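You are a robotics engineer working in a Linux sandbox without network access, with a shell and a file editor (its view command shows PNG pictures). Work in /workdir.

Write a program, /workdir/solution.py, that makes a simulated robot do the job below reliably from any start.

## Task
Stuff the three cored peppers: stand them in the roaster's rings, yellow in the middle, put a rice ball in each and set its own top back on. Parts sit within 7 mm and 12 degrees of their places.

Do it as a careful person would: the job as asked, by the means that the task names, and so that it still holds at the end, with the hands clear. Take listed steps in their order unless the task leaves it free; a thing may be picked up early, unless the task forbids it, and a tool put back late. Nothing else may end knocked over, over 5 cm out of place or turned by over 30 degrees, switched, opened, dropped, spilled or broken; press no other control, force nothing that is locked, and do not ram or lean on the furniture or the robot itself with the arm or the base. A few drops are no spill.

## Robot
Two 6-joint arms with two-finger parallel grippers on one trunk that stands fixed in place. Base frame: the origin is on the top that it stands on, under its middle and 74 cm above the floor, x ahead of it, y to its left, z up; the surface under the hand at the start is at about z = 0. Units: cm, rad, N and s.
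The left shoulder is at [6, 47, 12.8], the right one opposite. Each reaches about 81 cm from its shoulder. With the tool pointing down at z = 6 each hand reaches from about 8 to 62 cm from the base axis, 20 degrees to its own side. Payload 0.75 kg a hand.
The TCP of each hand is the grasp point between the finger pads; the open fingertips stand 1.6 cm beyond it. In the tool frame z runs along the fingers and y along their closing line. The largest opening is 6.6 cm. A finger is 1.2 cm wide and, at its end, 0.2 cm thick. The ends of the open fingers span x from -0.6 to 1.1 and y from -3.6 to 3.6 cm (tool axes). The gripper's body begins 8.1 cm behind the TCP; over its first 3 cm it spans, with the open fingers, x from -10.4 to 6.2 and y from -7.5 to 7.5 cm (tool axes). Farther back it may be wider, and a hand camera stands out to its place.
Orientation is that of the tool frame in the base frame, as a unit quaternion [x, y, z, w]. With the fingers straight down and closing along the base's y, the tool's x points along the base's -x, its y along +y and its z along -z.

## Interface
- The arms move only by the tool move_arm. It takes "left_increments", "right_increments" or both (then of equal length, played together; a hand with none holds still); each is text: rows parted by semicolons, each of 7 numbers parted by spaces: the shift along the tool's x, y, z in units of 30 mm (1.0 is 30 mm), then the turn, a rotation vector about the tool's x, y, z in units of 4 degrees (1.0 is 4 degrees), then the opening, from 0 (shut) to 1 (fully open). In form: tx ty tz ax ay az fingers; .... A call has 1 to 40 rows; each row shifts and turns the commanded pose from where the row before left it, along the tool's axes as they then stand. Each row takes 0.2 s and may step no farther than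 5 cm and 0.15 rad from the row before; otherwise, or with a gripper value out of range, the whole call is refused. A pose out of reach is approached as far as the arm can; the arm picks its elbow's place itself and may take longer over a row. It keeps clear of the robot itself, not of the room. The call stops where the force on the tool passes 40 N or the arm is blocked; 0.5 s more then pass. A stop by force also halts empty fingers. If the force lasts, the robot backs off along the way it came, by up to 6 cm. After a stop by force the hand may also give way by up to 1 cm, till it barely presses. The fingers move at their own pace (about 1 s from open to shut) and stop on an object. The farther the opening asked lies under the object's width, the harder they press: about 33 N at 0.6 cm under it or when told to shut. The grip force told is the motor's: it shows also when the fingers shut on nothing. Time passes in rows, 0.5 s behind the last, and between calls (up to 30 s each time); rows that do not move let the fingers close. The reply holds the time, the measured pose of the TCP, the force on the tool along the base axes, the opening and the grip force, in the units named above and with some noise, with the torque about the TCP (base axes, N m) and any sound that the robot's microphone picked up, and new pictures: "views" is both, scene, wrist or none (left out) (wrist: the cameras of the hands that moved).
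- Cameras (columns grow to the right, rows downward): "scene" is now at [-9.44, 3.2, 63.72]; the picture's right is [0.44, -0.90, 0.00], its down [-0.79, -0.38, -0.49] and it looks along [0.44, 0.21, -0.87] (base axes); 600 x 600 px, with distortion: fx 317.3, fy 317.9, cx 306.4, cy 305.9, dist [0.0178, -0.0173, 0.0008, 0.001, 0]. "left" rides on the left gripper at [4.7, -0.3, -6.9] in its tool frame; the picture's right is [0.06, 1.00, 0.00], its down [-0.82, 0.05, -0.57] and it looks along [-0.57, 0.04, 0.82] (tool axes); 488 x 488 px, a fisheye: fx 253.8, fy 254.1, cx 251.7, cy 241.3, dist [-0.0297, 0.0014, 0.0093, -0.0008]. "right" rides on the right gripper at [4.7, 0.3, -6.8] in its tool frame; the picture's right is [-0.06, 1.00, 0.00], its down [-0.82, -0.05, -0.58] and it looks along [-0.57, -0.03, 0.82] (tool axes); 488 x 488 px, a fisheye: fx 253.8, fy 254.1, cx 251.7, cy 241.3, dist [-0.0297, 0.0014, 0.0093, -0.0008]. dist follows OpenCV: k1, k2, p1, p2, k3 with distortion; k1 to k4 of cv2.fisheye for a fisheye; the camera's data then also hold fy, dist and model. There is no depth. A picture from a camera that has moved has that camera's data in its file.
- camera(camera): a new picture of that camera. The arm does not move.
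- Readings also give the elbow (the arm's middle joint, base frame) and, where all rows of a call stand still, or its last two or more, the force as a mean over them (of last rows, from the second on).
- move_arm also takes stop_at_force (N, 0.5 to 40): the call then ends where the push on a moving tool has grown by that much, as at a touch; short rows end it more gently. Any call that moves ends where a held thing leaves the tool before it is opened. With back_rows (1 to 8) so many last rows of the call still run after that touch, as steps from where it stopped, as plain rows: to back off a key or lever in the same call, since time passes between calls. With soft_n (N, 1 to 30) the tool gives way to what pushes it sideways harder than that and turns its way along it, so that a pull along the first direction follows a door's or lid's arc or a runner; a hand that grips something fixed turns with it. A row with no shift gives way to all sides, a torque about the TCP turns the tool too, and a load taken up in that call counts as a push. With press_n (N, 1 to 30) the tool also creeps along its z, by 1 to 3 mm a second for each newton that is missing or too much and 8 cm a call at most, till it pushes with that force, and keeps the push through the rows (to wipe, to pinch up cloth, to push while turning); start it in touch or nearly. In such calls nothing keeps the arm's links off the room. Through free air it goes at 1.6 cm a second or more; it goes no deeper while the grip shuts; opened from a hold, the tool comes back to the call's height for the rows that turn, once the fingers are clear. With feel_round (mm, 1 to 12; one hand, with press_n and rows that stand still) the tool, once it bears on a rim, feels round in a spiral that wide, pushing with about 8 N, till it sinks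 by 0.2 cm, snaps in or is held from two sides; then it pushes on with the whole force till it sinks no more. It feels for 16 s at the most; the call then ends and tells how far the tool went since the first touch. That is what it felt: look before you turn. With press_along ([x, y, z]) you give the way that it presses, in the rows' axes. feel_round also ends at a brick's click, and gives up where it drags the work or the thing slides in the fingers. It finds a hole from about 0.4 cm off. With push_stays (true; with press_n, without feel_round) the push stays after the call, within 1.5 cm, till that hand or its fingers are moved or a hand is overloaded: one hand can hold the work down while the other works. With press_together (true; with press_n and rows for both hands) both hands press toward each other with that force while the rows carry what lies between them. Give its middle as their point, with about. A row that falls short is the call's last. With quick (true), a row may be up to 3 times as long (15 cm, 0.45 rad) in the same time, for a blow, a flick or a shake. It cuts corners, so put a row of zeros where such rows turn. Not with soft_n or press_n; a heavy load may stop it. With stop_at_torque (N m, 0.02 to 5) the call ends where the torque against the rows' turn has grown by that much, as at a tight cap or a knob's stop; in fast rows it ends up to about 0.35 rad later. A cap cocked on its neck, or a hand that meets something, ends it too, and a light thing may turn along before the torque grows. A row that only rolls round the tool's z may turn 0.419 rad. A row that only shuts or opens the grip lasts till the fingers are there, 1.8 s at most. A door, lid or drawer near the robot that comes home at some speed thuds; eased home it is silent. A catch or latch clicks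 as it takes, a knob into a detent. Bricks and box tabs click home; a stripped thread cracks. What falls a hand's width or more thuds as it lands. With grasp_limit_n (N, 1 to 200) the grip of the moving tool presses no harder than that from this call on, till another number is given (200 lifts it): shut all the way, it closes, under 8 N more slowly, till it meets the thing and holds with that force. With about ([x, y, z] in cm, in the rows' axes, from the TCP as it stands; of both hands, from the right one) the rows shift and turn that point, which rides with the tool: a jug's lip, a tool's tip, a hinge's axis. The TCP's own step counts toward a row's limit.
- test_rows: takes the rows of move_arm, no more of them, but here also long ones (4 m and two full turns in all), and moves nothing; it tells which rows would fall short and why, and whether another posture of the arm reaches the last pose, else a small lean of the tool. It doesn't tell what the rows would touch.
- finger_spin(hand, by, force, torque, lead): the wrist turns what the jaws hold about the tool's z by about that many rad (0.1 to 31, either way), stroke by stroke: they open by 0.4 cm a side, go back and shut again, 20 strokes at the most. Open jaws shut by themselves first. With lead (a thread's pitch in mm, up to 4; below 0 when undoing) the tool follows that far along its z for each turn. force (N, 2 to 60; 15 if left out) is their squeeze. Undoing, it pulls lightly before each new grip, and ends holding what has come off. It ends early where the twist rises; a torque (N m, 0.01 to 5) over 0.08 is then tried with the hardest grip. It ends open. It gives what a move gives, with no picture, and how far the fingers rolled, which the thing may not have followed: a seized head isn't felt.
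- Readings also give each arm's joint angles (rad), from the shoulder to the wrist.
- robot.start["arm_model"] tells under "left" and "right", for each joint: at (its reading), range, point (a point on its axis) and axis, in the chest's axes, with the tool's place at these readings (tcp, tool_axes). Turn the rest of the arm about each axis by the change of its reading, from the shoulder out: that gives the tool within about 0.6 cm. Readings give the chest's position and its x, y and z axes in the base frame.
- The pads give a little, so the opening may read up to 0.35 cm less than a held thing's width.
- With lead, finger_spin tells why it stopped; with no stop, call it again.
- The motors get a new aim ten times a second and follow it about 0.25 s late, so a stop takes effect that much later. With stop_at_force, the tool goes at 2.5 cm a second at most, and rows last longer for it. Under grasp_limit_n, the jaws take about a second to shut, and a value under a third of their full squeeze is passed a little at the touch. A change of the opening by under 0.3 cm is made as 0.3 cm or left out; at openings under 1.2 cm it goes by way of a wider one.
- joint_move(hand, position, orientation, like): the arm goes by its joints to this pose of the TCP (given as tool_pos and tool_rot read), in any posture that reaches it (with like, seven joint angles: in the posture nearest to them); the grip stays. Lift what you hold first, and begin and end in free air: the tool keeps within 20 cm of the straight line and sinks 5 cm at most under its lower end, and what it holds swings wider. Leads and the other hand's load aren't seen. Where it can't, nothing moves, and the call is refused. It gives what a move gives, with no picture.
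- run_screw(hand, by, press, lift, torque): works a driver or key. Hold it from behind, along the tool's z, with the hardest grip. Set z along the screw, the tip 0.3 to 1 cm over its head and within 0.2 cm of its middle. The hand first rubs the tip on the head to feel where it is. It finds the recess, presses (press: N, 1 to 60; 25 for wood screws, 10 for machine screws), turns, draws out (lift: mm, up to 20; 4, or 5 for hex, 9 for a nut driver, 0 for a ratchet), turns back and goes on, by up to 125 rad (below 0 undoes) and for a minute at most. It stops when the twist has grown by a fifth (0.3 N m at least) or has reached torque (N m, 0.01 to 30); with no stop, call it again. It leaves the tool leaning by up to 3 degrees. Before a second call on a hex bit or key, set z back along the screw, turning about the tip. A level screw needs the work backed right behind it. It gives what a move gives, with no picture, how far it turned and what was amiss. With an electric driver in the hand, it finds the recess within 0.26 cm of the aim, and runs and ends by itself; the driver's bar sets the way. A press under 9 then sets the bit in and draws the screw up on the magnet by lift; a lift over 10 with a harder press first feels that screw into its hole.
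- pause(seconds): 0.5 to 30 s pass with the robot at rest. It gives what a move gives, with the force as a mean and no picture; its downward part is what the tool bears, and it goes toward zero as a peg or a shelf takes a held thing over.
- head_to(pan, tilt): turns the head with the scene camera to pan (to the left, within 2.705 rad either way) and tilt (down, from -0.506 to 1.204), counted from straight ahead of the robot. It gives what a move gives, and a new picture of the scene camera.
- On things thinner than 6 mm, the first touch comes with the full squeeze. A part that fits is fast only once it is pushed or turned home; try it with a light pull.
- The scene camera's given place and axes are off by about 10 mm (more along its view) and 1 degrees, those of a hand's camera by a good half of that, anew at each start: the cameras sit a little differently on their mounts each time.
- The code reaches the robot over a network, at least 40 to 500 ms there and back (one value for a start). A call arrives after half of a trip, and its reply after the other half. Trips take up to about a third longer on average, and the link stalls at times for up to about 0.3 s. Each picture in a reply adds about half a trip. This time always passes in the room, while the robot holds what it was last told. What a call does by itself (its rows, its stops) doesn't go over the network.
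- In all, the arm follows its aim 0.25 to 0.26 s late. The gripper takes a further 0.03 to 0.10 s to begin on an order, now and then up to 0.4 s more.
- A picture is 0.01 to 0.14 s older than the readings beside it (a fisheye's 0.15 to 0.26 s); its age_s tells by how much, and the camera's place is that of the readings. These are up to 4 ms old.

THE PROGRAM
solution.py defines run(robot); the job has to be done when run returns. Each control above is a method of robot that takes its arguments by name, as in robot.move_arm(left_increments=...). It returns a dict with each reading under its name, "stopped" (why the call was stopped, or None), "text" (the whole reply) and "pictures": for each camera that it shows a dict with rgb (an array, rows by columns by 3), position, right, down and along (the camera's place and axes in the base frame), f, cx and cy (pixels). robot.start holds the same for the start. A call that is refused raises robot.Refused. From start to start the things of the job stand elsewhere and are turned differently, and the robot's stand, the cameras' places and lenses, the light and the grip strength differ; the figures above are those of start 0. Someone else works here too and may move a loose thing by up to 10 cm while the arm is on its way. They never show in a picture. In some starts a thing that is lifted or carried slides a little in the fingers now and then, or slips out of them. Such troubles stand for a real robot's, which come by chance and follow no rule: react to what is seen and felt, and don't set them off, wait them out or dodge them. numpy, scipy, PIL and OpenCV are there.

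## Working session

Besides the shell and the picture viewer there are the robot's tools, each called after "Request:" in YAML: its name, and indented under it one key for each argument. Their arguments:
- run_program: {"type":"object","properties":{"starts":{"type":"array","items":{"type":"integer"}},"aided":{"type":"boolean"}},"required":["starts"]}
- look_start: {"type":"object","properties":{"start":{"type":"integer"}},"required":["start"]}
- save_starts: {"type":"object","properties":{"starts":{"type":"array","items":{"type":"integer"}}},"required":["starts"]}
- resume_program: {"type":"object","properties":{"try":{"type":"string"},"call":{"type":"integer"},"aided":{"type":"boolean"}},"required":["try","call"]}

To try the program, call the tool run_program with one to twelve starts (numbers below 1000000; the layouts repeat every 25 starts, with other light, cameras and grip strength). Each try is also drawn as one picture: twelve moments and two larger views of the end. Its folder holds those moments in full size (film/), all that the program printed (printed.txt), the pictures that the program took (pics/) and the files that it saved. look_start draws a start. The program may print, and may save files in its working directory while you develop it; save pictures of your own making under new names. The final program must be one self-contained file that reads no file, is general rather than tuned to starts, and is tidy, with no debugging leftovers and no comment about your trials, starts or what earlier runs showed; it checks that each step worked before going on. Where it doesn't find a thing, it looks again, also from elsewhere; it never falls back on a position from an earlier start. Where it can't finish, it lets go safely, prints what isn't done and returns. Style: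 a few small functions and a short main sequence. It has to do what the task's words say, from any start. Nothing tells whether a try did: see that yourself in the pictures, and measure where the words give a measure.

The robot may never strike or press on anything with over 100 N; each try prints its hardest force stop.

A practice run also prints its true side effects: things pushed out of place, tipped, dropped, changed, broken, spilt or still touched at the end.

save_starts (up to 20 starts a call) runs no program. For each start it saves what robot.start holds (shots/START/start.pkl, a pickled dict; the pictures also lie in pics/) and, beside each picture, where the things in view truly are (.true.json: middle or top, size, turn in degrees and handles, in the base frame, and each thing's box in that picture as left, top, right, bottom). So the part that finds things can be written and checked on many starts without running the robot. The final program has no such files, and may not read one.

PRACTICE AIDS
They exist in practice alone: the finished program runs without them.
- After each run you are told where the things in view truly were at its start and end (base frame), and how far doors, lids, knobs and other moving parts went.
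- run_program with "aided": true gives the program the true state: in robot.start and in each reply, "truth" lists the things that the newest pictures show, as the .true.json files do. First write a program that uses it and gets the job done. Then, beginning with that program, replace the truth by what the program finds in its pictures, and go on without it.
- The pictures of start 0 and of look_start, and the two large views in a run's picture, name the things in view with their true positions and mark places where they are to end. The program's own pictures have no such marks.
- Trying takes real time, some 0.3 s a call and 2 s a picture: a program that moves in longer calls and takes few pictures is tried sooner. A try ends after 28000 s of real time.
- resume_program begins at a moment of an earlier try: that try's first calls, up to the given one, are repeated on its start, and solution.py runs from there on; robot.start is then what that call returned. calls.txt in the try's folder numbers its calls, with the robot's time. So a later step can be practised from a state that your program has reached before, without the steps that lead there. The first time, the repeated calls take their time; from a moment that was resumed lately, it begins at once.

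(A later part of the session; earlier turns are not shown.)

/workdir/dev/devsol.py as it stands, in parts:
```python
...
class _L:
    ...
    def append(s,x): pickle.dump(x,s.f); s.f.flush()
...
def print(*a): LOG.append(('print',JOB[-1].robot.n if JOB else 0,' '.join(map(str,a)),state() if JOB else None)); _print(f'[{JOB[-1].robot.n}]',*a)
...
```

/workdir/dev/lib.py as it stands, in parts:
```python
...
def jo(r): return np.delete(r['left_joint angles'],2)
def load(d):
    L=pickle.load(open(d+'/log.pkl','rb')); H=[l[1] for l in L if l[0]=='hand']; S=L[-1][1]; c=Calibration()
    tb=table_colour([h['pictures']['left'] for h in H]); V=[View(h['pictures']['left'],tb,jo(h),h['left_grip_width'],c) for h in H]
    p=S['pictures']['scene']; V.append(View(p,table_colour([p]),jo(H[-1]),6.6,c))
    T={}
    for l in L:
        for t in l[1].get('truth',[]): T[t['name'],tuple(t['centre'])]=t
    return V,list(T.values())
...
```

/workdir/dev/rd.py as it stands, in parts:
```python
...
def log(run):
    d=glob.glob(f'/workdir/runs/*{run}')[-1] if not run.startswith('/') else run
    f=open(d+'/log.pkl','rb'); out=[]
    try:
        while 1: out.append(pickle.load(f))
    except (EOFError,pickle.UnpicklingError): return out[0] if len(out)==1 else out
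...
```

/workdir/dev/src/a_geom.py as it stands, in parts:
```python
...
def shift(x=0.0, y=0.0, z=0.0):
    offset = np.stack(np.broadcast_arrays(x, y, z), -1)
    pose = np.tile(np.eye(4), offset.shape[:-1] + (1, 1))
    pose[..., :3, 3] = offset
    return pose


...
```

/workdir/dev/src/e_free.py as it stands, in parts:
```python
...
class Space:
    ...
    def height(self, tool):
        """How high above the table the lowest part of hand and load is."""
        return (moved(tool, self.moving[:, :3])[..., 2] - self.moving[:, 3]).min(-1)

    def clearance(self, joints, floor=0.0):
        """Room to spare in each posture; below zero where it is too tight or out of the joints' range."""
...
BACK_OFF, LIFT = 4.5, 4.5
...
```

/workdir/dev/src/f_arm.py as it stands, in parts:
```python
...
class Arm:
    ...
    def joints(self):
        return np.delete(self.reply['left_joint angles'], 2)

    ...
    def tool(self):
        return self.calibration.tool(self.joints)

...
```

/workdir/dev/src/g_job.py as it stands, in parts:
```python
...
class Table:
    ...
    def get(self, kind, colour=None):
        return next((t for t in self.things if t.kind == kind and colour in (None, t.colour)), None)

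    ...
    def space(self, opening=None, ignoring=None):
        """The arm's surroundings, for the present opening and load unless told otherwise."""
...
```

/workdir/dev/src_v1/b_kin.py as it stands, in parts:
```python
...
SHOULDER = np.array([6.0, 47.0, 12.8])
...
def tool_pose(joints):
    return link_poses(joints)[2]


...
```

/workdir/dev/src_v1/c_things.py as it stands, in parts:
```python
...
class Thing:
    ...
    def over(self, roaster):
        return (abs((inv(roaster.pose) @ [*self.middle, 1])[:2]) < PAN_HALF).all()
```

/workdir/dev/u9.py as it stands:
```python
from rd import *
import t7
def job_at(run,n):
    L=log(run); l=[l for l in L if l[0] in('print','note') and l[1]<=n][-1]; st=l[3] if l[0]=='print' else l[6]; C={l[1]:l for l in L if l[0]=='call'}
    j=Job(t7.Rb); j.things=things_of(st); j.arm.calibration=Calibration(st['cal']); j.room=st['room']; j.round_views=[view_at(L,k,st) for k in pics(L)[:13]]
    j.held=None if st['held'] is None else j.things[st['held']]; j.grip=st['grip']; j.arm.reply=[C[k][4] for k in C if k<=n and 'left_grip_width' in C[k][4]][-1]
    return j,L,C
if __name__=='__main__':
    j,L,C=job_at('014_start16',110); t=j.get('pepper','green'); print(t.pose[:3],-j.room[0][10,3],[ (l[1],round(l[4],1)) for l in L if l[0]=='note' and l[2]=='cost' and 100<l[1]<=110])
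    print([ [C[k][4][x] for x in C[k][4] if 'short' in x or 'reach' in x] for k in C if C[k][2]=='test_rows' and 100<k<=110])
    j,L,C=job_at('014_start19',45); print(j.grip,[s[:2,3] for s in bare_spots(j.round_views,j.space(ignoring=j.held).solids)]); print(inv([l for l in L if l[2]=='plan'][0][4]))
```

Request:
run_program:
  starts: [4,9,10,11,13,14,15,18,21,22]
  aided: true

```text
start 4: the program ran to its end; ended at 828 s after 358 calls; force stops 0; side effects: none; picture: runs/017_start4/film.png
truly, at the start (base frame, cm): pepper roaster middle [32.8, 17.5, 1.6], turned -90.0 degrees; cored red pepper middle [44.5, 55.3, 2.8], turned 1.0 degrees; rice ball middle [27.2, -4.3, 2.3], turned -89.0 degrees; red pepper top middle [12.9, 15.4, 2.0], turned 147.0 degrees; cored yellow pepper middle [21.0, 49.1, 3.8], turned 96.0 degrees; rice ball middle [34.2, -3.2, 2.3], turned -19.0 degrees; yellow pepper top middle [6.1, 32.7, 2.0], turned 173.0 degrees; cored green pepper middle [36.6, 44.4, 3.8], turned -71.0 degrees; rice ball middle [41.2, -4.1, 2.3], turned 51.0 degrees; green pepper top middle [52.8, 41.8, 2.0], turned -67.0 degrees; oblong plate middle [34.2, -3.7, 0.6], turned -89.0 degrees; bamboo chopping board middle [32.8, 42.1, 0.5], turned -90.0 degrees; green pepper wedge middle [32.4, -25.6, 2.3], turned 110.0 degrees; leaflet middle [58.2, 9.3, 13.3], turned -90.0 degrees; red pepper wedge middle [25.0, -25.8, 2.3], turned -110.0 degrees; yellow pepper wedge middle [39.9, -25.8, 2.3], turned -65.0 degrees
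truly, at the end (base frame, cm): pepper roaster middle [32.8, 17.5, 1.6], turned -90.0 degrees; cored red pepper middle [32.7, 26.0, 3.2], turned 0.0 degrees; red pepper top middle [32.7, 25.9, 7.9], turned 180.0 degrees; cored yellow pepper middle [32.8, 17.8, 3.2], turned -1.0 degrees; yellow pepper top middle [32.8, 17.8, 7.9], turned 179.0 degrees; cored green pepper middle [32.6, 9.4, 3.2], turned -90.0 degrees; green pepper top middle [32.9, 9.2, 7.9], turned -91.0 degrees; bamboo chopping board middle [32.8, 42.1, 0.5], turned -90.0 degrees; orange pepper wedge middle [32.2, -33.6, 2.3], turned 70.0 degrees; green pepper wedge middle [24.7, -33.4, 2.3], turned -75.0 degrees; green pepper wedge middle [40.1, -33.2, 2.3], turned -120.0 degrees; freezer caddy middle [30.8, -52.1, 1.1], turned -90.0 degrees; small white chopping board middle [32.3, -29.6, 0.5], turned -90.0 degrees; green pepper wedge middle [32.4, -25.6, 2.3], turned 110.0 degrees; red pepper wedge middle [25.0, -25.8, 2.3], turned -110.0 degrees; yellow pepper wedge middle [39.9, -25.8, 2.3], turned -65.0 degrees
[171] Looking again: the hand does not get to the rice ball
[358] Done.
t=828 calls=358 cpu=26 mem=207

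start 9: the program ran to its end; ended at 727 s after 316 calls; force stops 0; side effects: none; picture: runs/017_start9/film.png
truly, at the start (base frame, cm): pepper roaster middle [32.0, 15.5, 1.6], turned -90.0 degrees; cored red pepper middle [42.4, 25.9, 2.8], turned -166.0 degrees; rice ball middle [18.2, -6.2, 2.3], turned -92.0 degrees; red pepper top middle [13.2, 14.4, 2.0], turned 133.0 degrees; cored yellow pepper middle [24.3, 41.8, 3.8], turned -105.0 degrees; rice ball middle [25.2, -5.5, 2.3], turned -22.0 degrees; yellow pepper top middle [32.8, 42.2, 3.0], turned -21.0 degrees; cored green pepper middle [43.1, 55.1, 2.8], turned 61.0 degrees; rice ball middle [32.2, -6.8, 2.3], turned 48.0 degrees; green pepper top middle [21.2, 25.0, 2.0], turned 176.0 degrees; leaflet middle [58.2, -52.1, 13.3], turned -90.0 degrees; freezer caddy middle [30.8, -52.1, 1.1], turned -90.0 degrees; green pepper wedge middle [40.1, -33.2, 2.3], turned -120.0 degrees; orange pepper wedge middle [32.3, -33.6, 2.3], turned 70.0 degrees; bamboo chopping board middle [32.8, 42.1, 0.5], turned -90.0 degrees; green pepper wedge middle [24.8, -33.4, 2.3], turned -75.0 degrees
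truly, at the end (base frame, cm): pepper roaster middle [32.0, 15.5, 1.6], turned -90.0 degrees; cored red pepper middle [31.9, 7.3, 3.2], turned 179.0 degrees; red pepper top middle [31.9, 7.3, 7.9], turned 179.0 degrees; cored yellow pepper middle [32.2, 15.3, 3.2], turned -180.0 degrees; yellow pepper top middle [32.1, 15.3, 7.9], turned -87.0 degrees; cored green pepper middle [32.2, 24.0, 3.2], turned 89.0 degrees; green pepper top middle [32.1, 24.1, 7.9], turned -179.0 degrees; orange pepper wedge middle [32.3, -33.6, 2.3], turned 70.0 degrees; bamboo chopping board middle [32.8, 42.1, 0.5], turned -90.0 degrees; leaflet middle [58.2, 13.9, 13.3], turned -90.0 degrees; green pepper wedge middle [24.8, -33.4, 2.3], turned -75.0 degrees; green pepper wedge middle [40.1, -33.2, 2.3], turned -120.0 degrees; freezer caddy middle [30.8, -52.1, 1.1], turned -90.0 degrees; small white chopping board middle [32.3, -29.6, 0.5], turned -90.0 degrees; green pepper wedge middle [32.4, -25.6, 2.3], turned 110.0 degrees; red pepper wedge middle [25.0, -25.8, 2.3], turned -110.0 degrees
[316] Done.
t=727 calls=316 cpu=22 mem=206

start 10: the program ran to its end; ended at 930 s after 350 calls; force stops 0; side effects: none; picture: runs/017_start10/film.png
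truly, at the start (base frame, cm): pepper roaster middle [39.2, 19.6, 1.6], turned -96.0 degrees; cored red pepper middle [40.7, 41.2, 3.8], turned 120.0 degrees; rice ball middle [26.3, -8.1, 2.3], turned -79.0 degrees; red pepper top middle [29.5, 51.8, 3.0], turned -90.0 degrees; cored yellow pepper middle [21.6, 25.8, 2.8], turned 150.0 degrees; rice ball middle [33.0, -5.8, 2.3], turned -9.0 degrees; yellow pepper top middle [38.3, 51.9, 3.0], turned 0.0 degrees; cored green pepper middle [18.2, 55.1, 2.8], turned 29.0 degrees; rice ball middle [40.0, -5.4, 2.3], turned 61.0 degrees; green pepper top middle [64.6, 47.5, 2.0], turned -128.0 degrees; freezer caddy middle [35.8, -47.1, 1.1], turned -90.0 degrees; bamboo chopping board middle [38.3, 47.3, 0.5], turned -90.0 degrees; leaflet middle [63.2, -47.1, 13.3], turned -90.0 degrees; orange pepper wedge middle [37.3, -28.6, 2.3], turned 70.0 degrees; mixed pepper tub middle [43.3, -65.6, 2.7], turned -90.0 degrees; green pepper wedge middle [45.1, -28.2, 2.3], turned -120.0 degrees
truly, at the end (base frame, cm): pepper roaster middle [39.2, 19.6, 1.6], turned -96.0 degrees; cored red pepper middle [40.3, 28.0, 3.2], turned 85.0 degrees; red pepper top middle [40.3, 27.8, 7.9], turned -94.0 degrees; cored yellow pepper middle [39.1, 19.7, 3.2], turned 173.0 degrees; yellow pepper top middle [39.2, 19.6, 7.9], turned -11.0 degrees; cored green pepper middle [38.5, 11.4, 3.2], turned -10.0 degrees; green pepper top middle [38.6, 11.5, 7.9], turned 168.0 degrees; freezer caddy middle [35.8, -47.1, 1.1], turned -90.0 degrees; bamboo chopping board middle [38.3, 47.3, 0.5], turned -90.0 degrees; green pepper wedge middle [29.8, -28.4, 2.3], turned -75.0 degrees; orange pepper wedge middle [37.3, -28.6, 2.3], turned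 70.0 degrees; leaflet middle [63.2, 18.9, 13.3], turned -90.0 degrees; green pepper wedge middle [45.1, -28.2, 2.3], turned -120.0 degrees; small white chopping board middle [37.3, -24.6, 0.5], turned -90.0 degrees; red pepper wedge middle [30.0, -20.8, 2.3], turned -110.0 degrees; green pepper wedge middle [37.4, -20.6, 2.3], turned 110.0 degrees
[350] Done.
t=930 calls=350 cpu=30 mem=205

start 11: the program ran to its end; ended at 927 s after 369 calls; force stops 0; side effects: none; picture: runs/017_start11/film.png
truly, at the start (base frame, cm): pepper roaster middle [27.4, 21.9, 1.6], turned 9.0 degrees; cored red pepper middle [32.4, 36.7, 3.8], turned 161.0 degrees; rice ball middle [21.8, -12.5, 2.3], turned -75.0 degrees; red pepper top middle [19.2, 48.0, 3.0], turned 144.0 degrees; cored yellow pepper middle [29.0, 3.9, 2.8], turned 98.0 degrees; rice ball middle [28.3, -9.7, 2.3], turned -5.0 degrees; yellow pepper top middle [57.3, 41.1, 2.0], turned 54.0 degrees; cored green pepper middle [34.7, 53.4, 2.8], turned -65.0 degrees; rice ball middle [35.3, -8.9, 2.3], turned 65.0 degrees; green pepper top middle [46.5, 50.8, 2.5], turned -108.0 degrees; oblong plate middle [28.5, -10.2, 0.6], turned -75.0 degrees; bamboo chopping board middle [30.8, 42.0, 0.5], turned -96.0 degrees; green pepper wedge middle [32.4, -25.6, 2.3], turned 110.0 degrees; red pepper wedge middle [25.0, -25.8, 2.3], turned -110.0 degrees; leaflet middle [58.1, 12.9, 13.3], turned -90.0 degrees; yellow pepper wedge middle [39.9, -25.8, 2.3], turned -65.0 degrees
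truly, at the end (base frame, cm): pepper roaster middle [27.4, 21.9, 1.6], turned 9.0 degrees; cored red pepper middle [19.4, 20.6, 3.2], turned 98.0 degrees; red pepper top middle [19.4, 20.7, 7.9], turned 7.0 degrees; cored yellow pepper middle [27.3, 22.2, 3.2], turned 99.0 degrees; yellow pepper top middle [27.4, 22.4, 7.9], turned -79.0 degrees; cored green pepper middle [35.5, 23.5, 3.2], turned -81.0 degrees; green pepper top middle [35.8, 23.5, 7.9], turned -168.0 degrees; orange pepper wedge middle [32.2, -33.6, 2.3], turned 70.0 degrees; bamboo chopping board middle [30.8, 42.0, 0.5], turned -96.0 degrees; green pepper wedge middle [24.7, -33.4, 2.3], turned -75.0 degrees; green pepper wedge middle [40.1, -33.2, 2.3], turned -120.0 degrees; freezer caddy middle [30.8, -52.1, 1.1], turned -90.0 degrees; small white chopping board middle [32.3, -29.6, 0.5], turned -90.0 degrees; green pepper wedge middle [32.4, -25.6, 2.3], turned 110.0 degrees; leaflet middle [58.1, 12.9, 13.3], turned -90.0 degrees; red pepper wedge middle [25.0, -25.8, 2.3], turned -110.0 degrees
[369] Done.
t=927 calls=369 cpu=29 mem=206

start 13: the program ran to its end; ended at 1010 s after 372 calls; force stops 0; side effects: none; picture: runs/017_start13/film.png
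truly, at the start (base frame, cm): pepper roaster middle [31.2, 16.2, 1.6], turned -89.0 degrees; cored red pepper middle [51.5, 44.8, 2.8], turned -97.0 degrees; rice ball middle [14.3, -10.7, 2.3], turned -77.0 degrees; red pepper top middle [18.2, 33.6, 2.7], turned 87.0 degrees; cored yellow pepper middle [10.9, 17.3, 2.8], turned 153.0 degrees; rice ball middle [20.8, -8.1, 2.3], turned -7.0 degrees; yellow pepper top middle [33.8, 37.9, 3.0], turned 179.0 degrees; cored green pepper middle [25.9, 56.8, 2.8], turned 133.0 degrees; rice ball middle [27.9, -7.4, 2.3], turned 63.0 degrees; green pepper top middle [43.1, 25.5, 2.0], turned 39.0 degrees; oblong plate middle [21.0, -8.6, 0.6], turned -77.0 degrees; green pepper wedge middle [32.4, -25.6, 2.3], turned 110.0 degrees; red pepper wedge middle [25.0, -25.8, 2.3], turned -110.0 degrees; leaflet middle [58.2, 13.9, 13.3], turned -90.0 degrees; bamboo chopping board middle [32.8, 42.1, 0.5], turned -90.0 degrees; yellow pepper wedge middle [39.9, -25.8, 2.3], turned -65.0 degrees
truly, at the end (base frame, cm): pepper roaster middle [31.2, 16.2, 1.6], turned -89.0 degrees; cored red pepper middle [31.2, 8.3, 3.2], turned 179.0 degrees; red pepper top middle [31.2, 8.3, 7.9], turned 90.0 degrees; cored yellow pepper middle [31.3, 16.6, 3.2], turned 180.0 degrees; yellow pepper top middle [31.2, 16.5, 7.9], turned 178.0 degrees; cored green pepper middle [31.4, 24.2, 3.2], turned 88.0 degrees; green pepper top middle [31.2, 24.2, 7.9], turned -2.0 degrees; orange pepper wedge middle [32.2, -33.6, 2.3], turned 70.0 degrees; bamboo chopping board middle [32.8, 42.1, 0.5], turned -90.0 degrees; green pepper wedge middle [24.7, -33.4, 2.3], turned -75.0 degrees; green pepper wedge middle [40.1, -33.2, 2.3], turned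 -120.0 degrees; leaflet middle [58.2, 13.9, 13.3], turned -90.0 degrees; freezer caddy middle [30.8, -52.1, 1.1], turned -90.0 degrees; small white chopping board middle [32.3, -29.6, 0.5], turned -90.0 degrees; green pepper wedge middle [32.4, -25.6, 2.3], turned 110.0 degrees; red pepper wedge middle [25.0, -25.8, 2.3], turned -110.0 degrees
[90] Looking again: the arm stopped: stopped in row 6 (left hand): the held thing left the tool; the commanded pose is now the measured one
[372] Done.
t=1010 calls=372 cpu=30 mem=205

start 14: the program ran to its end; ended at 1231 s after 551 calls; force stops 0; side effects: none; picture: runs/017_start14/film.png
truly, at the start (base frame, cm): pepper roaster middle [25.2, 19.4, 1.6], turned -6.0 degrees; cored red pepper middle [29.8, 61.6, 2.6], turned -96.0 degrees; rice ball middle [26.2, -7.1, 2.3], turned -80.0 degrees; red pepper top middle [19.2, 45.0, 2.6], turned -79.0 degrees; cored yellow pepper middle [46.3, 23.9, 2.8], turned 49.0 degrees; rice ball middle [32.9, -5.0, 2.3], turned -10.0 degrees; yellow pepper top middle [19.3, 32.9, 2.0], turned 88.0 degrees; cored green pepper middle [44.9, 41.6, 3.8], turned -164.0 degrees; rice ball middle [39.9, -4.8, 2.3], turned 60.0 degrees; green pepper top middle [45.9, 54.3, 3.0], turned 19.0 degrees; oblong plate middle [33.0, -5.5, 0.6], turned -80.0 degrees; red pepper wedge middle [30.0, -20.8, 2.3], turned -110.0 degrees; bamboo chopping board middle [34.3, 48.6, 0.5], turned -83.0 degrees; green pepper wedge middle [37.4, -20.6, 2.3], turned 110.0 degrees; yellow pepper wedge middle [44.9, -20.8, 2.3], turned -65.0 degrees; small white chopping board middle [37.3, -24.6, 0.5], turned -90.0 degrees
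truly, at the end (base frame, cm): pepper roaster middle [25.2, 19.5, 1.6], turned -6.0 degrees; cored red pepper middle [33.4, 18.5, 3.2], turned 82.0 degrees; red pepper top middle [33.5, 18.4, 7.9], turned -99.0 degrees; cored yellow pepper middle [25.3, 19.8, 3.2], turned -4.0 degrees; yellow pepper top middle [25.2, 19.9, 7.9], turned 86.0 degrees; cored green pepper middle [17.3, 20.6, 3.2], turned 84.0 degrees; green pepper top middle [17.4, 20.6, 7.9], turned -4.0 degrees; freezer caddy middle [35.8, -47.1, 1.1], turned -90.0 degrees; green pepper wedge middle [29.7, -28.4, 2.3], turned -75.0 degrees; orange pepper wedge middle [37.3, -28.6, 2.3], turned 70.0 degrees; bamboo chopping board middle [34.3, 48.6, 0.5], turned -83.0 degrees; leaflet middle [62.5, 14.1, 13.3], turned -91.0 degrees; green pepper wedge middle [45.1, -28.2, 2.3], turned -120.0 degrees; small white chopping board middle [37.3, -24.6, 0.5], turned -90.0 degrees; red pepper wedge middle [30.0, -20.8, 2.3], turned -110.0 degrees; green pepper wedge middle [37.4, -20.6, 2.3], turned 110.0 degrees
[258] Looking again: the hand does not get to the rice ball
[281] Looking again: the hand does not get to the rice ball
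[307] Looking again: the hand does not get to the rice ball
[329] Looking again: the hand does not get to the rice ball
[551] Done.
t=1231 calls=551 cpu=40 mem=206

start 15: the program ran to its end; ended at 926 s after 389 calls; force stops 0; side effects: none; picture: runs/017_start15/film.png
truly, at the start (base frame, cm): pepper roaster middle [33.3, 13.8, 1.6], turned 16.0 degrees; cored red pepper middle [58.2, 48.9, 2.8], turned 31.0 degrees; rice ball middle [29.3, -7.2, 2.3], turned -79.0 degrees; red pepper top middle [20.0, 56.2, 2.0], turned -28.0 degrees; cored yellow pepper middle [36.5, 39.5, 3.8], turned 12.0 degrees; rice ball middle [36.0, -4.8, 2.3], turned -9.0 degrees; yellow pepper top middle [37.4, 49.5, 3.0], turned 167.0 degrees; cored green pepper middle [23.3, 32.8, 2.8], turned 21.0 degrees; rice ball middle [43.0, -4.4, 2.3], turned 61.0 degrees; green pepper top middle [28.1, 45.1, 3.0], turned -166.0 degrees; freezer caddy middle [35.8, -47.1, 1.1], turned -90.0 degrees; leaflet middle [63.2, -47.1, 13.3], turned -90.0 degrees; orange pepper wedge middle [37.3, -28.6, 2.3], turned 70.0 degrees; mixed pepper tub middle [43.3, -65.6, 2.7], turned -90.0 degrees; green pepper wedge middle [45.1, -28.2, 2.3], turned -120.0 degrees; green pepper wedge middle [29.8, -28.4, 2.3], turned -75.0 degrees
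truly, at the end (base frame, cm): pepper roaster middle [33.3, 13.8, 1.6], turned 16.0 degrees; cored red pepper middle [40.9, 15.9, 3.2], turned -73.0 degrees; red pepper top middle [40.9, 16.1, 7.9], turned 17.0 degrees; cored yellow pepper middle [33.5, 13.8, 3.2], turned -74.0 degrees; yellow pepper top middle [33.5, 13.9, 7.9], turned 101.0 degrees; cored green pepper middle [25.6, 11.3, 3.2], turned 14.0 degrees; green pepper top middle [25.6, 11.1, 7.9], turned -168.0 degrees; freezer caddy middle [35.8, -47.1, 1.1], turned -90.0 degrees; bamboo chopping board middle [37.8, 47.1, 0.5], turned -90.0 degrees; leaflet middle [63.0, 19.4, 13.3], turned -89.0 degrees; green pepper wedge middle [29.8, -28.4, 2.3], turned -75.0 degrees; orange pepper wedge middle [37.3, -28.6, 2.3], turned 70.0 degrees; green pepper wedge middle [45.1, -28.2, 2.3], turned -120.0 degrees; small white chopping board middle [37.3, -24.6, 0.5], turned -90.0 degrees; red pepper wedge middle [30.0, -20.8, 2.3], turned -110.0 degrees; green pepper wedge middle [37.4, -20.6, 2.3], turned 110.0 degrees
[389] Done.
t=925 calls=389 cpu=26 mem=203

start 18: the program ran to its end; ended at 1047 s after 410 calls; force stops 0; side effects: none; picture: runs/017_start18/film.png
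truly, at the start (base frame, cm): pepper roaster middle [31.1, 9.7, 1.6], turned 5.0 degrees; cored red pepper middle [11.5, 28.5, 2.8], turned -170.0 degrees; rice ball middle [20.3, -8.5, 2.3], turned -75.0 degrees; red pepper top middle [24.6, 38.3, 3.0], turned 129.0 degrees; cored yellow pepper middle [43.9, 56.8, 2.8], turned 9.0 degrees; rice ball middle [26.8, -5.7, 2.3], turned -5.0 degrees; yellow pepper top middle [28.2, 22.1, 2.0], turned 61.0 degrees; cored green pepper middle [28.7, 55.4, 2.8], turned 115.0 degrees; rice ball middle [33.9, -4.9, 2.3], turned 65.0 degrees; green pepper top middle [37.6, 26.4, 2.0], turned -121.0 degrees; oblong plate middle [27.0, -6.2, 0.6], turned -75.0 degrees; green pepper wedge middle [32.4, -25.6, 2.3], turned 110.0 degrees; red pepper wedge middle [25.0, -25.8, 2.3], turned -110.0 degrees; yellow pepper wedge middle [39.9, -25.8, 2.3], turned -65.0 degrees; small white chopping board middle [32.3, -29.6, 0.5], turned -90.0 degrees; leaflet middle [58.2, 13.9, 13.3], turned -90.0 degrees
truly, at the end (base frame, cm): pepper roaster middle [31.1, 9.7, 1.6], turned 5.0 degrees; cored red pepper middle [23.1, 9.2, 3.2], turned -174.0 degrees; red pepper top middle [23.1, 9.2, 7.9], turned 99.0 degrees; cored yellow pepper middle [31.0, 10.0, 3.2], turned -86.0 degrees; yellow pepper top middle [31.0, 9.9, 7.9], turned 94.0 degrees; cored green pepper middle [39.5, 10.1, 3.2], turned 4.0 degrees; green pepper top middle [39.6, 10.2, 7.9], turned -176.0 degrees; bamboo chopping board middle [32.8, 42.1, 0.5], turned -90.0 degrees; orange pepper wedge middle [32.2, -33.6, 2.3], turned 70.0 degrees; green pepper wedge middle [24.7, -33.4, 2.3], turned -75.0 degrees; green pepper wedge middle [40.1, -33.2, 2.3], turned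 -120.0 degrees; leaflet middle [58.2, 13.9, 13.3], turned -90.0 degrees; freezer caddy middle [30.8, -52.1, 1.1], turned -90.0 degrees; small white chopping board middle [32.3, -29.6, 0.5], turned -90.0 degrees; green pepper wedge middle [32.4, -25.6, 2.3], turned 110.0 degrees; red pepper wedge middle [25.0, -25.8, 2.3], turned -110.0 degrees
[410] Done.
t=1047 calls=410 cpu=36 mem=205

start 21: the program ran to its end; ended at 845 s after 358 calls; force stops 0; side effects: none; picture: runs/017_start21/film.png
truly, at the start (base frame, cm): pepper roaster middle [29.0, 15.5, 1.6], turned -98.0 degrees; cored red pepper middle [7.7, 25.6, 2.8], turned -88.0 degrees; rice ball middle [20.6, -13.7, 2.3], turned -72.0 degrees; red pepper top middle [19.0, 50.8, 2.7], turned -163.0 degrees; cored yellow pepper middle [33.7, 38.8, 3.8], turned -56.0 degrees; rice ball middle [27.0, -10.5, 2.3], turned -2.0 degrees; yellow pepper top middle [36.9, 48.1, 3.0], turned -73.0 degrees; cored green pepper middle [16.6, 22.6, 2.8], turned -122.0 degrees; rice ball middle [33.9, -9.3, 2.3], turned 68.0 degrees; green pepper top middle [41.5, 17.0, 2.0], turned -36.0 degrees; bamboo chopping board middle [33.3, 41.5, 0.5], turned -91.0 degrees; oblong plate middle [27.1, -11.0, 0.6], turned -72.0 degrees; green pepper wedge middle [32.4, -25.6, 2.3], turned 110.0 degrees; red pepper wedge middle [25.0, -25.8, 2.3], turned -110.0 degrees; leaflet middle [58.5, 15.7, 13.3], turned -90.0 degrees; yellow pepper wedge middle [39.9, -25.8, 2.3], turned -65.0 degrees
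truly, at the end (base frame, cm): pepper roaster middle [29.0, 15.5, 1.6], turned -98.0 degrees; cored red pepper middle [30.2, 23.9, 3.2], turned -9.0 degrees; red pepper top middle [29.9, 24.1, 7.9], turned 80.0 degrees; cored yellow pepper middle [29.1, 15.9, 3.2], turned -96.0 degrees; yellow pepper top middle [29.2, 15.8, 7.9], turned -96.0 degrees; cored green pepper middle [28.0, 7.5, 3.2], turned -99.0 degrees; green pepper top middle [28.0, 7.4, 7.9], turned -7.0 degrees; bamboo chopping board middle [33.3, 41.5, 0.5], turned -91.0 degrees; orange pepper wedge middle [32.3, -33.6, 2.3], turned 70.0 degrees; green pepper wedge middle [24.8, -33.4, 2.3], turned -75.0 degrees; green pepper wedge middle [40.1, -33.2, 2.3], turned -120.0 degrees; leaflet middle [58.5, 15.7, 13.3], turned -90.0 degrees; freezer caddy middle [30.8, -52.1, 1.1], turned -90.0 degrees; small white chopping board middle [32.3, -29.6, 0.5], turned -90.0 degrees; green pepper wedge middle [32.4, -25.6, 2.3], turned 110.0 degrees; red pepper wedge middle [25.0, -25.8, 2.3], turned -110.0 degrees
[145] Looking again: the hand does not get to the rice ball
[358] Done.
t=845 calls=358 cpu=27 mem=206

start 22: the program ran to its end; ended at 806 s after 322 calls; force stops 0; side effects: none; picture: runs/017_start22/film.png
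truly, at the start (base frame, cm): pepper roaster middle [34.4, 15.9, 1.6], turned 90.0 degrees; cored red pepper middle [23.1, 38.1, 3.8], turned -74.0 degrees; rice ball middle [27.8, -9.0, 2.3], turned -85.0 degrees; red pepper top middle [43.0, 38.0, 3.0], turned -1.0 degrees; cored yellow pepper middle [10.5, 19.3, 2.8], turned 67.0 degrees; rice ball middle [34.7, -7.3, 2.3], turned -15.0 degrees; yellow pepper top middle [14.5, 32.7, 2.0], turned 16.0 degrees; cored green pepper middle [24.7, 56.1, 2.8], turned 44.0 degrees; rice ball middle [41.8, -7.7, 2.3], turned 55.0 degrees; green pepper top middle [53.4, 45.6, 2.0], turned -21.0 degrees; oblong plate middle [34.7, -7.8, 0.6], turned -85.0 degrees; bamboo chopping board middle [32.8, 42.1, 0.5], turned -90.0 degrees; green pepper wedge middle [32.4, -25.6, 2.3], turned 110.0 degrees; red pepper wedge middle [25.0, -25.8, 2.3], turned -110.0 degrees; yellow pepper wedge middle [39.9, -25.8, 2.3], turned -65.0 degrees; leaflet middle [58.2, 13.9, 13.3], turned -90.0 degrees
truly, at the end (base frame, cm): pepper roaster middle [34.4, 15.9, 1.6], turned 90.0 degrees; cored red pepper middle [34.4, 23.9, 3.2], turned -91.0 degrees; red pepper top middle [34.5, 24.0, 7.9], turned 2.0 degrees; cored yellow pepper middle [34.3, 16.3, 3.2], turned 92.0 degrees; yellow pepper top middle [34.5, 16.3, 7.9], turned 2.0 degrees; cored green pepper middle [34.2, 7.7, 3.2], turned -2.0 degrees; green pepper top middle [34.0, 7.7, 7.9], turned -95.0 degrees; bamboo chopping board middle [32.8, 42.1, 0.5], turned -90.0 degrees; orange pepper wedge middle [32.2, -33.6, 2.3], turned 70.0 degrees; green pepper wedge middle [24.7, -33.4, 2.3], turned -75.0 degrees; green pepper wedge middle [40.1, -33.2, 2.3], turned -120.0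 degrees; freezer caddy middle [30.8, -52.1, 1.1], turned -90.0 degrees; leaflet middle [58.2, 13.9, 13.3], turned -90.0 degrees; small white chopping board middle [32.3, -29.6, 0.5], turned -90.0 degrees; green pepper wedge middle [32.4, -25.6, 2.3], turned 110.0 degrees; red pepper wedge middle [25.0, -25.8, 2.3], turned -110.0 degrees
[320] While leaving: the arm stopped: left hand out of reach, approached as far as the arm can
[322] Done.
t=806 calls=322 cpu=27 mem=203
```

```bash
cd /workdir/dev; cat > w8.py <<'E'
from rd import *
R={}
for d in sorted(glob.glob('/workdir/runs/017_start*')):
    F=[l for l in log(d) if l[0]=='follow']; R[d.split('start')[1]]=[(l[1],l[2],l[3]) for l in F]
pickle.dump(R,open('follow.pkl','wb'))
for s,F in R.items():
    A=np.array([a for n,a,b in F if b<=2]); st,goal,here,end,cmd,se,sb=np.moveaxis(A,1,0); far=norm(tool_pose(goal)[:,:2,3]-SHOULDER[:2],axis=1)>45
    rev=(se*sb<0); over=(end-goal)*se*1e3; same=(se*sb>0)&(abs(goal-st)>.0012)
    print(s,len(A),'rev',[f'{np.mean(over[rev[:,k],k]):.1f}±{np.std(over[rev[:,k],k]):.0f}' for k in range(6)],'same',np.array([np.mean(over[same[:,k],k]) for k in range(6)]).round(1))
print()
for n,a,b in R['14']:
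    if 248<=n<=258: print(n,b,'want',((a[1]-a[0])*1e3).round(),'got',((a[3]-a[0])*1e3).round(),'lead',((a[4]-a[3])*1e3).round(),a[5].astype(int))
E
python w8.py | tr -d "'"; python rd.py 017_start13 60 135 | cut -c1-400
```

```text
10 84 rev [1.8±3, -2.2±5, -0.7±3, 2.7±3, 2.1±4, 2.0±4] same [ 2.3 -0.9  0.1  2.3  1.3  2.8]
11 97 rev [2.2±2, -3.3±2, 0.8±4, 3.4±3, 2.3±4, 3.2±4] same [ 0.6 -0.8 -0.1  2.   0.6  1.9]
13 97 rev [1.4±2, -3.8±3, 0.4±4, 3.2±4, 1.6±4, 3.2±4] same [ 1.3 -0.5  0.9  2.8  1.3  2.7]
14 148 rev [0.9±3, -3.6±4, -0.7±3, 2.9±4, 2.4±4, 5.1±5] same [ 0.3 -1.   1.8  2.   1.4  2.1]
15 119 rev [0.9±2, -2.6±4, -0.4±4, 3.4±4, 3.1±4, 1.6±4] same [-0.4 -0.9  1.4  0.9  3.2  2.4]
18 109 rev [2.2±2, -2.7±3, -0.2±4, 2.7±3, 1.6±5, 4.0±4] same [ 1.2 -0.8  0.9  3.   2.4  3.2]
21 92 rev [2.1±2, -3.5±2, -0.4±4, 3.6±3, 2.7±4, 3.0±5] same [ 0.6 -0.5  0.2  1.4  0.9  1.5]
22 79 rev [2.6±2, -2.7±4, -1.2±3, 2.9±4, 0.9±3, 3.6±4] same [ 2.1 -0.5  0.4  1.8  1.1  3. ]
4 98 rev [2.1±2, -2.5±5, 0.3±5, 2.8±3, 2.6±4, 3.2±4] same [ 0.6 -0.4  1.4 -0.1  0.6  2.2]
9 76 rev [1.4±3, -3.9±4, -0.7±3, 2.7±3, 1.9±4, 3.7±4] same [ 0.7 -0.8  0.9 -0.6  1.3  0.9]

248 46 want [ -185.   758. -1009.    62.  -102.  2434.] got [ -183.   763. -1007.    71.  -101.  2442.] lead [ -5.  -2. -17.  -1.  -5.   2.] [-1  1 -1  1 -1  1]
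250 1 want [ -2.  15.  -6.  -8. -17. -11.] got [ -3.  14.  -3.  -8. -24. -23.] lead [ -2.  -2. -20.  -8.   1.   7.] [-1  1 -1 -1 -1 -1]
251 4 want [  1.  57.   8.  -0. -62.  12.] got [  0.  54.   9.  -7. -61.  21.] lead [ -2.   1. -11.  -1.   1.   6.] [-1  1  1 -1 -1  1]
252 1 want [ 1.  3. -1.  7. -1. -9.] got [ 0.  7.  1. 10.  0. -9.] lead [ -2.  -3. -12.   3.   1.  -1.] [-1  1  1  1 -1 -1]
253 1 want [ 1. -4. -2. -3. -1.  0.] got [ 0.  2. -8. -2.  5. -7.] lead [ -2. -23. -16.  -6.  -4.   6.] [-1 -1 -1 -1 -1 -1]
254 1 want [ 1. -6.  6. -1. -6.  7.] got [ 0.  0.  0. -3. -5. 13.] lead [ -2. -29.   0.  -4.  -5.   8.] [-1 -1  1 -1 -1  1]
255 1 want [ 1. -6.  6.  2. -1. -6.] got [ 0. -2. 19.  2. -7. -6.] lead [ -2. -32. -12.   3.   2.   1.] [-1 -1  1  1 -1 -1]
257 1 want [ -1.  11. -41.  -1.  20.  -1.] got [  0.   0. -35.   0.  21.   0.] lead [ -2.  -7. -29.   2.   8.  -1.] [-1  1 -1  1  1 -1]
258 1 want [-1. 11. -6. -1. -1. -1.] got [  0.   7. -18.   0.  10.   0.] lead [ -2.  -3. -17.   2.  -2.  -2.] [-1  1 -1  1  1 -1]
 h61(0.9/1 0.60) h61(1.2/2 0.60) h61(0.9/2 0.60) h64(1.1/1 0.65) h64(0.9/1 0.64) h64(1.1/1 0.64) PUT65[ 0.4  0.1 -1.3]/0.3 t71p(3.1/2 0.79)
[73] t=241 red pepper cost 1.2#1 tilt 0: t76p(1.0/0 0.83) t84p(0.7/1 0.60) h89(1.4/1 0.63) h89(1.2/1 0.62) h89(1.5/2 0.63)
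[90] STOP stopped in row 6 (left hand): the held thing left the tool; the commanded pose is now the measured one
[90] Looking again: the arm stopped: stopped in row 6 (left hand): the held thing left the tool; the commanded pose is now the measured one c101t(0.1/0 0.82) c101t(0.0/0 0.77) c101t(0.5/0 0.87) c101p(0.2/0 0.61) in[] in[] in[0. 0.]
[103] t=316 green pepper cost 4.8#1 tilt 30: t106p(0.7/1 0.78) t110p(0.4/0 0.83) h115(0.7/3 0.81) h118(4.6/5 0.74) t118r(1.4/0 0.80) h120(1.0/2 0.73) h122(0.7/2 0.79) PUT124[-0.1  0.5 -1.5]/0.4 t130p(3.2/3 0.83)
[132] t=401 red pepper cost 1.1#1 tilt 0: t135p(0.5/1 0.83)
```

```bash
cd /workdir/dev; cat > w9.py <<'E'
from lib import *
R=pickle.load(open('follow.pkl','rb'))
def loads(j):
    q=j.T; fore=q[1]+q[2]; hand=np.sin(fore)*np.cos(q[4])+np.cos(fore)*np.cos(q[3])*np.sin(q[4]); el=np.sin(fore)+.3*hand
    return np.stack([0*fore,np.sin(q[1]+.2)+.7*el,el,np.sin(fore)*np.sin(q[3])*np.sin(q[4]),np.sin(fore)*np.cos(q[3])*np.cos(q[4])+np.cos(fore)*np.sin(q[4]),0*fore],1)
for k in range(6):
    out=[]
    for s,F in R.items():
        A=np.array([a for n,a,b in F]); nb=np.array([b for n,a,b in F]); st,goal,here,end,cmd,se,sb=np.moveaxis(A,1,0); m=(abs(end-st)[:,k]>.02)&(np.sign(end-st)[:,k]==se[:,k])
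        l=loads(end)[m,k]; S=se[m,k]; Xm=np.c_[l*0+1,l,S,S*abs(l)]; y=(cmd-end)[m,k]*1e3; w=np.linalg.lstsq(Xm,y,rcond=None)[0]; out.append([*w,np.std(y-Xm@w)])
    print(k,np.mean(out,0).round(1),np.std(out,0).round(1))
A=np.concatenate([[a for n,a,b in F if b<=1] for F in R.values()]); st,goal,here,end,cmd,se,sb=np.moveaxis(A,1,0); L=abs(loads(end))
for k in range(6):
    w=(here-st)[:,k]*se[:,k]*1e3; g=(end-st)[:,k]*se[:,k]*1e3; line=f'{k}'
    for name,r in(('rev',se[:,k]*sb[:,k]<0),('same',se[:,k]*sb[:,k]>0)):
        line+=' '+name
        for lo,hi in((1.2,3),(3,6),(6,12),(12,50)):
            m=r&(w>lo)&(w<=hi); line+=f' {np.mean((g-w)[m]):.1f}±{np.std((g-w)[m]):.1f}' if m.sum()>4 else ' -'
    m=w==0; print(line,'still',np.std(g[m]).round(1))
E
python w9.py
```

```text
0 [-0.5  0.   2.3  0.   2.7] [2.2 0.  0.5 0.  0.5]
1 [ -0.1 -15.    2.7   8.5   3.7] [2.9 4.  1.1 1.  0.5]
2 [-3.4 -4.2 10.7 -4.3  5.6] [10.9 13.2  5.2  5.5  1.1]
3 [0.3 7.  1.9 2.1 3. ] [1.4 3.  0.6 2.4 0.4]
4 [-1.2 -4.   3.2 -0.8  4.3] [2.2 3.  0.4 1.9 0.7]
5 [0.9 0.  2.9 0.  4.6] [3.  0.  0.3 0.  0.8]
0 rev 1.2±2.1 2.2±2.4 3.3±2.5 - same 1.1±2.1 0.4±3.4 0.4±2.5 - still 1.2
1 rev -1.6±1.7 -3.5±2.4 -4.9±4.2 -5.6±5.9 same -0.1±2.4 -0.9±3.0 -0.8±3.4 -1.2±3.3 still 1.6
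2 rev -0.5±2.6 -0.1±3.8 0.6±4.8 -0.4±4.8 same 1.2±2.8 1.4±3.6 1.4±4.5 -1.4±4.9 still 2.3
3 rev 2.3±3.0 3.1±3.3 4.0±3.5 2.9±4.5 same 1.8±3.1 2.6±3.4 0.6±3.1 -0.4±3.5 still 2.4
4 rev 1.1±3.5 2.3±4.0 3.3±4.6 2.3±4.9 same 2.4±3.8 2.7±4.3 1.9±5.0 0.1±4.7 still 2.7
5 rev 2.1±4.0 3.1±4.0 4.2±4.4 3.8±5.1 same 3.4±3.7 3.1±5.1 3.3±5.2 0.0±4.4 still 3.1
```

```bash
cd /workdir/dev; cat > w10.py <<'E'
from rd import *
R=pickle.load(open('follow.pkl','rb'))
A=np.concatenate([[a for n,a,b in F if b<=1] for F in R.values()]); st,goal,here,end,cmd,se,sb=np.moveaxis(A,1,0)
print('still mean',[ (np.mean(((end-st)*se)[(here==st)[:,k],k])*1e3).round(1) for k in range(6)])
D=[];D2=[]
for s in('14','9','21'):
    L=log('017_start'+s); C={l[1]:l for l in L if l[0]=='call'}; F={n:a for n,a,b in R[s]}
    for n in F:
        if n+1 in C and n+1 not in F and C[n+1][2]=='move_arm' and n+2 not in F and n+2 in C and C[n+2][2]=='move_arm' and 'left_joint angles' in C[n+2][4]: D2.append((jo(C[n+2][4])-jo(C[n+1][4]))*F[n][5])
        if n+1 in C and C[n+1][3].get('views'): D.append((jo(C[n+1][4])-jo(C[n][4]))*F[n][5])
for d in(D,D2): d=np.array(d)*1e3; print(len(d),d.mean(0).round(1),d.std(0).round(1))
print((np.array(D)*1e3).round()[20:32].astype(int).tolist())
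E
python w10.py | sed 's/np.float64//g'
```

```text
still mean [(0.6), (1.2), (1.6), (1.6), (2.0), (2.3)]
298 [0.1 0.4 0.6 0.2 0.2 0.1] [0.5 0.8 1.  0.6 0.6 0.7]
87 [-38.1 -19.1  39.5 -23.2  35.5 -65.8] [270.3 175.8 233.4 250.1 117.7 511.6]
[[0, 0, 1, 2, 0, 0], [0, 0, 0, 0, 0, 0], [0, 2, 0, 0, 0, 0], [0, 2, 0, 0, 0, 0], [0, 0, 0, 0, 0, 0], [2, 0, 0, 0, 0, 2], [0, 0, 0, 0, 2, 0], [0, 0, 2, 2, 0, 0], [0, 1, 0, 0, 0, 0], [0, 1, 2, 0, 0, 0], [0, 0, 0, 0, 2, 0], [0, 0, 1, 0, 0, 0]]
```

```bash
cd /workdir/dev; cat > w11.py <<'E'
from rd import *
L=log('017_start22'); C={l[1]:l for l in L if l[0]=='call'}
for k in range(316,323): r=C[k][4]; print(k,C[k][2],r.get('left_tool_pos'),jo(r) if 'left_joint angles' in r else '',[v for x,v in r.items() if 'out of' in x])
from u9 import *
j,L,C=job_at('017_start22',317); print(j.space().height(j.arm.tool),j.space().clearance(j.arm.joints), j.arm.calibration.joints(j.arm.tool@shift(z=-BACK_OFF)))
E
python w11.py
```

```text
316 move_arm [31.95, 10.36, 12.84] [ 1.16  0.8   0.88 -0.56  2.1  -2.65] []
317 move_arm [31.95, 10.35, 12.84] [ 1.16  0.8   0.88 -0.56  2.1  -2.65] []
318 move_arm [31.96, 10.34, 12.84] [ 1.16  0.8   0.87 -0.56  2.1  -2.65] []
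319 move_arm [31.97, 10.34, 12.84] [ 1.16  0.8   0.87 -0.56  2.1  -2.65] []
320 move_arm [31.44, 8.86, 14.45] [ 1.18  0.86  0.7  -0.58  2.2  -2.71] ['row 14 (row 14: joint 5 at its end (1 is at the shoulder); short by 0.4 cm and 0.0 rad)']
321 move_arm [41.69, 30.63, 20.54] [ 0.66  0.3   1.35 -0.48  1.82 -1.1 ] []
322 move_arm [41.39, 32.18, 19.45] [ 0.62  0.28  1.41 -0.44  1.78 -0.93] []
8.857782388278947 1.2530658721923829 [ 1.19  1.03  0.33 -0.67  2.38 -2.84]
```

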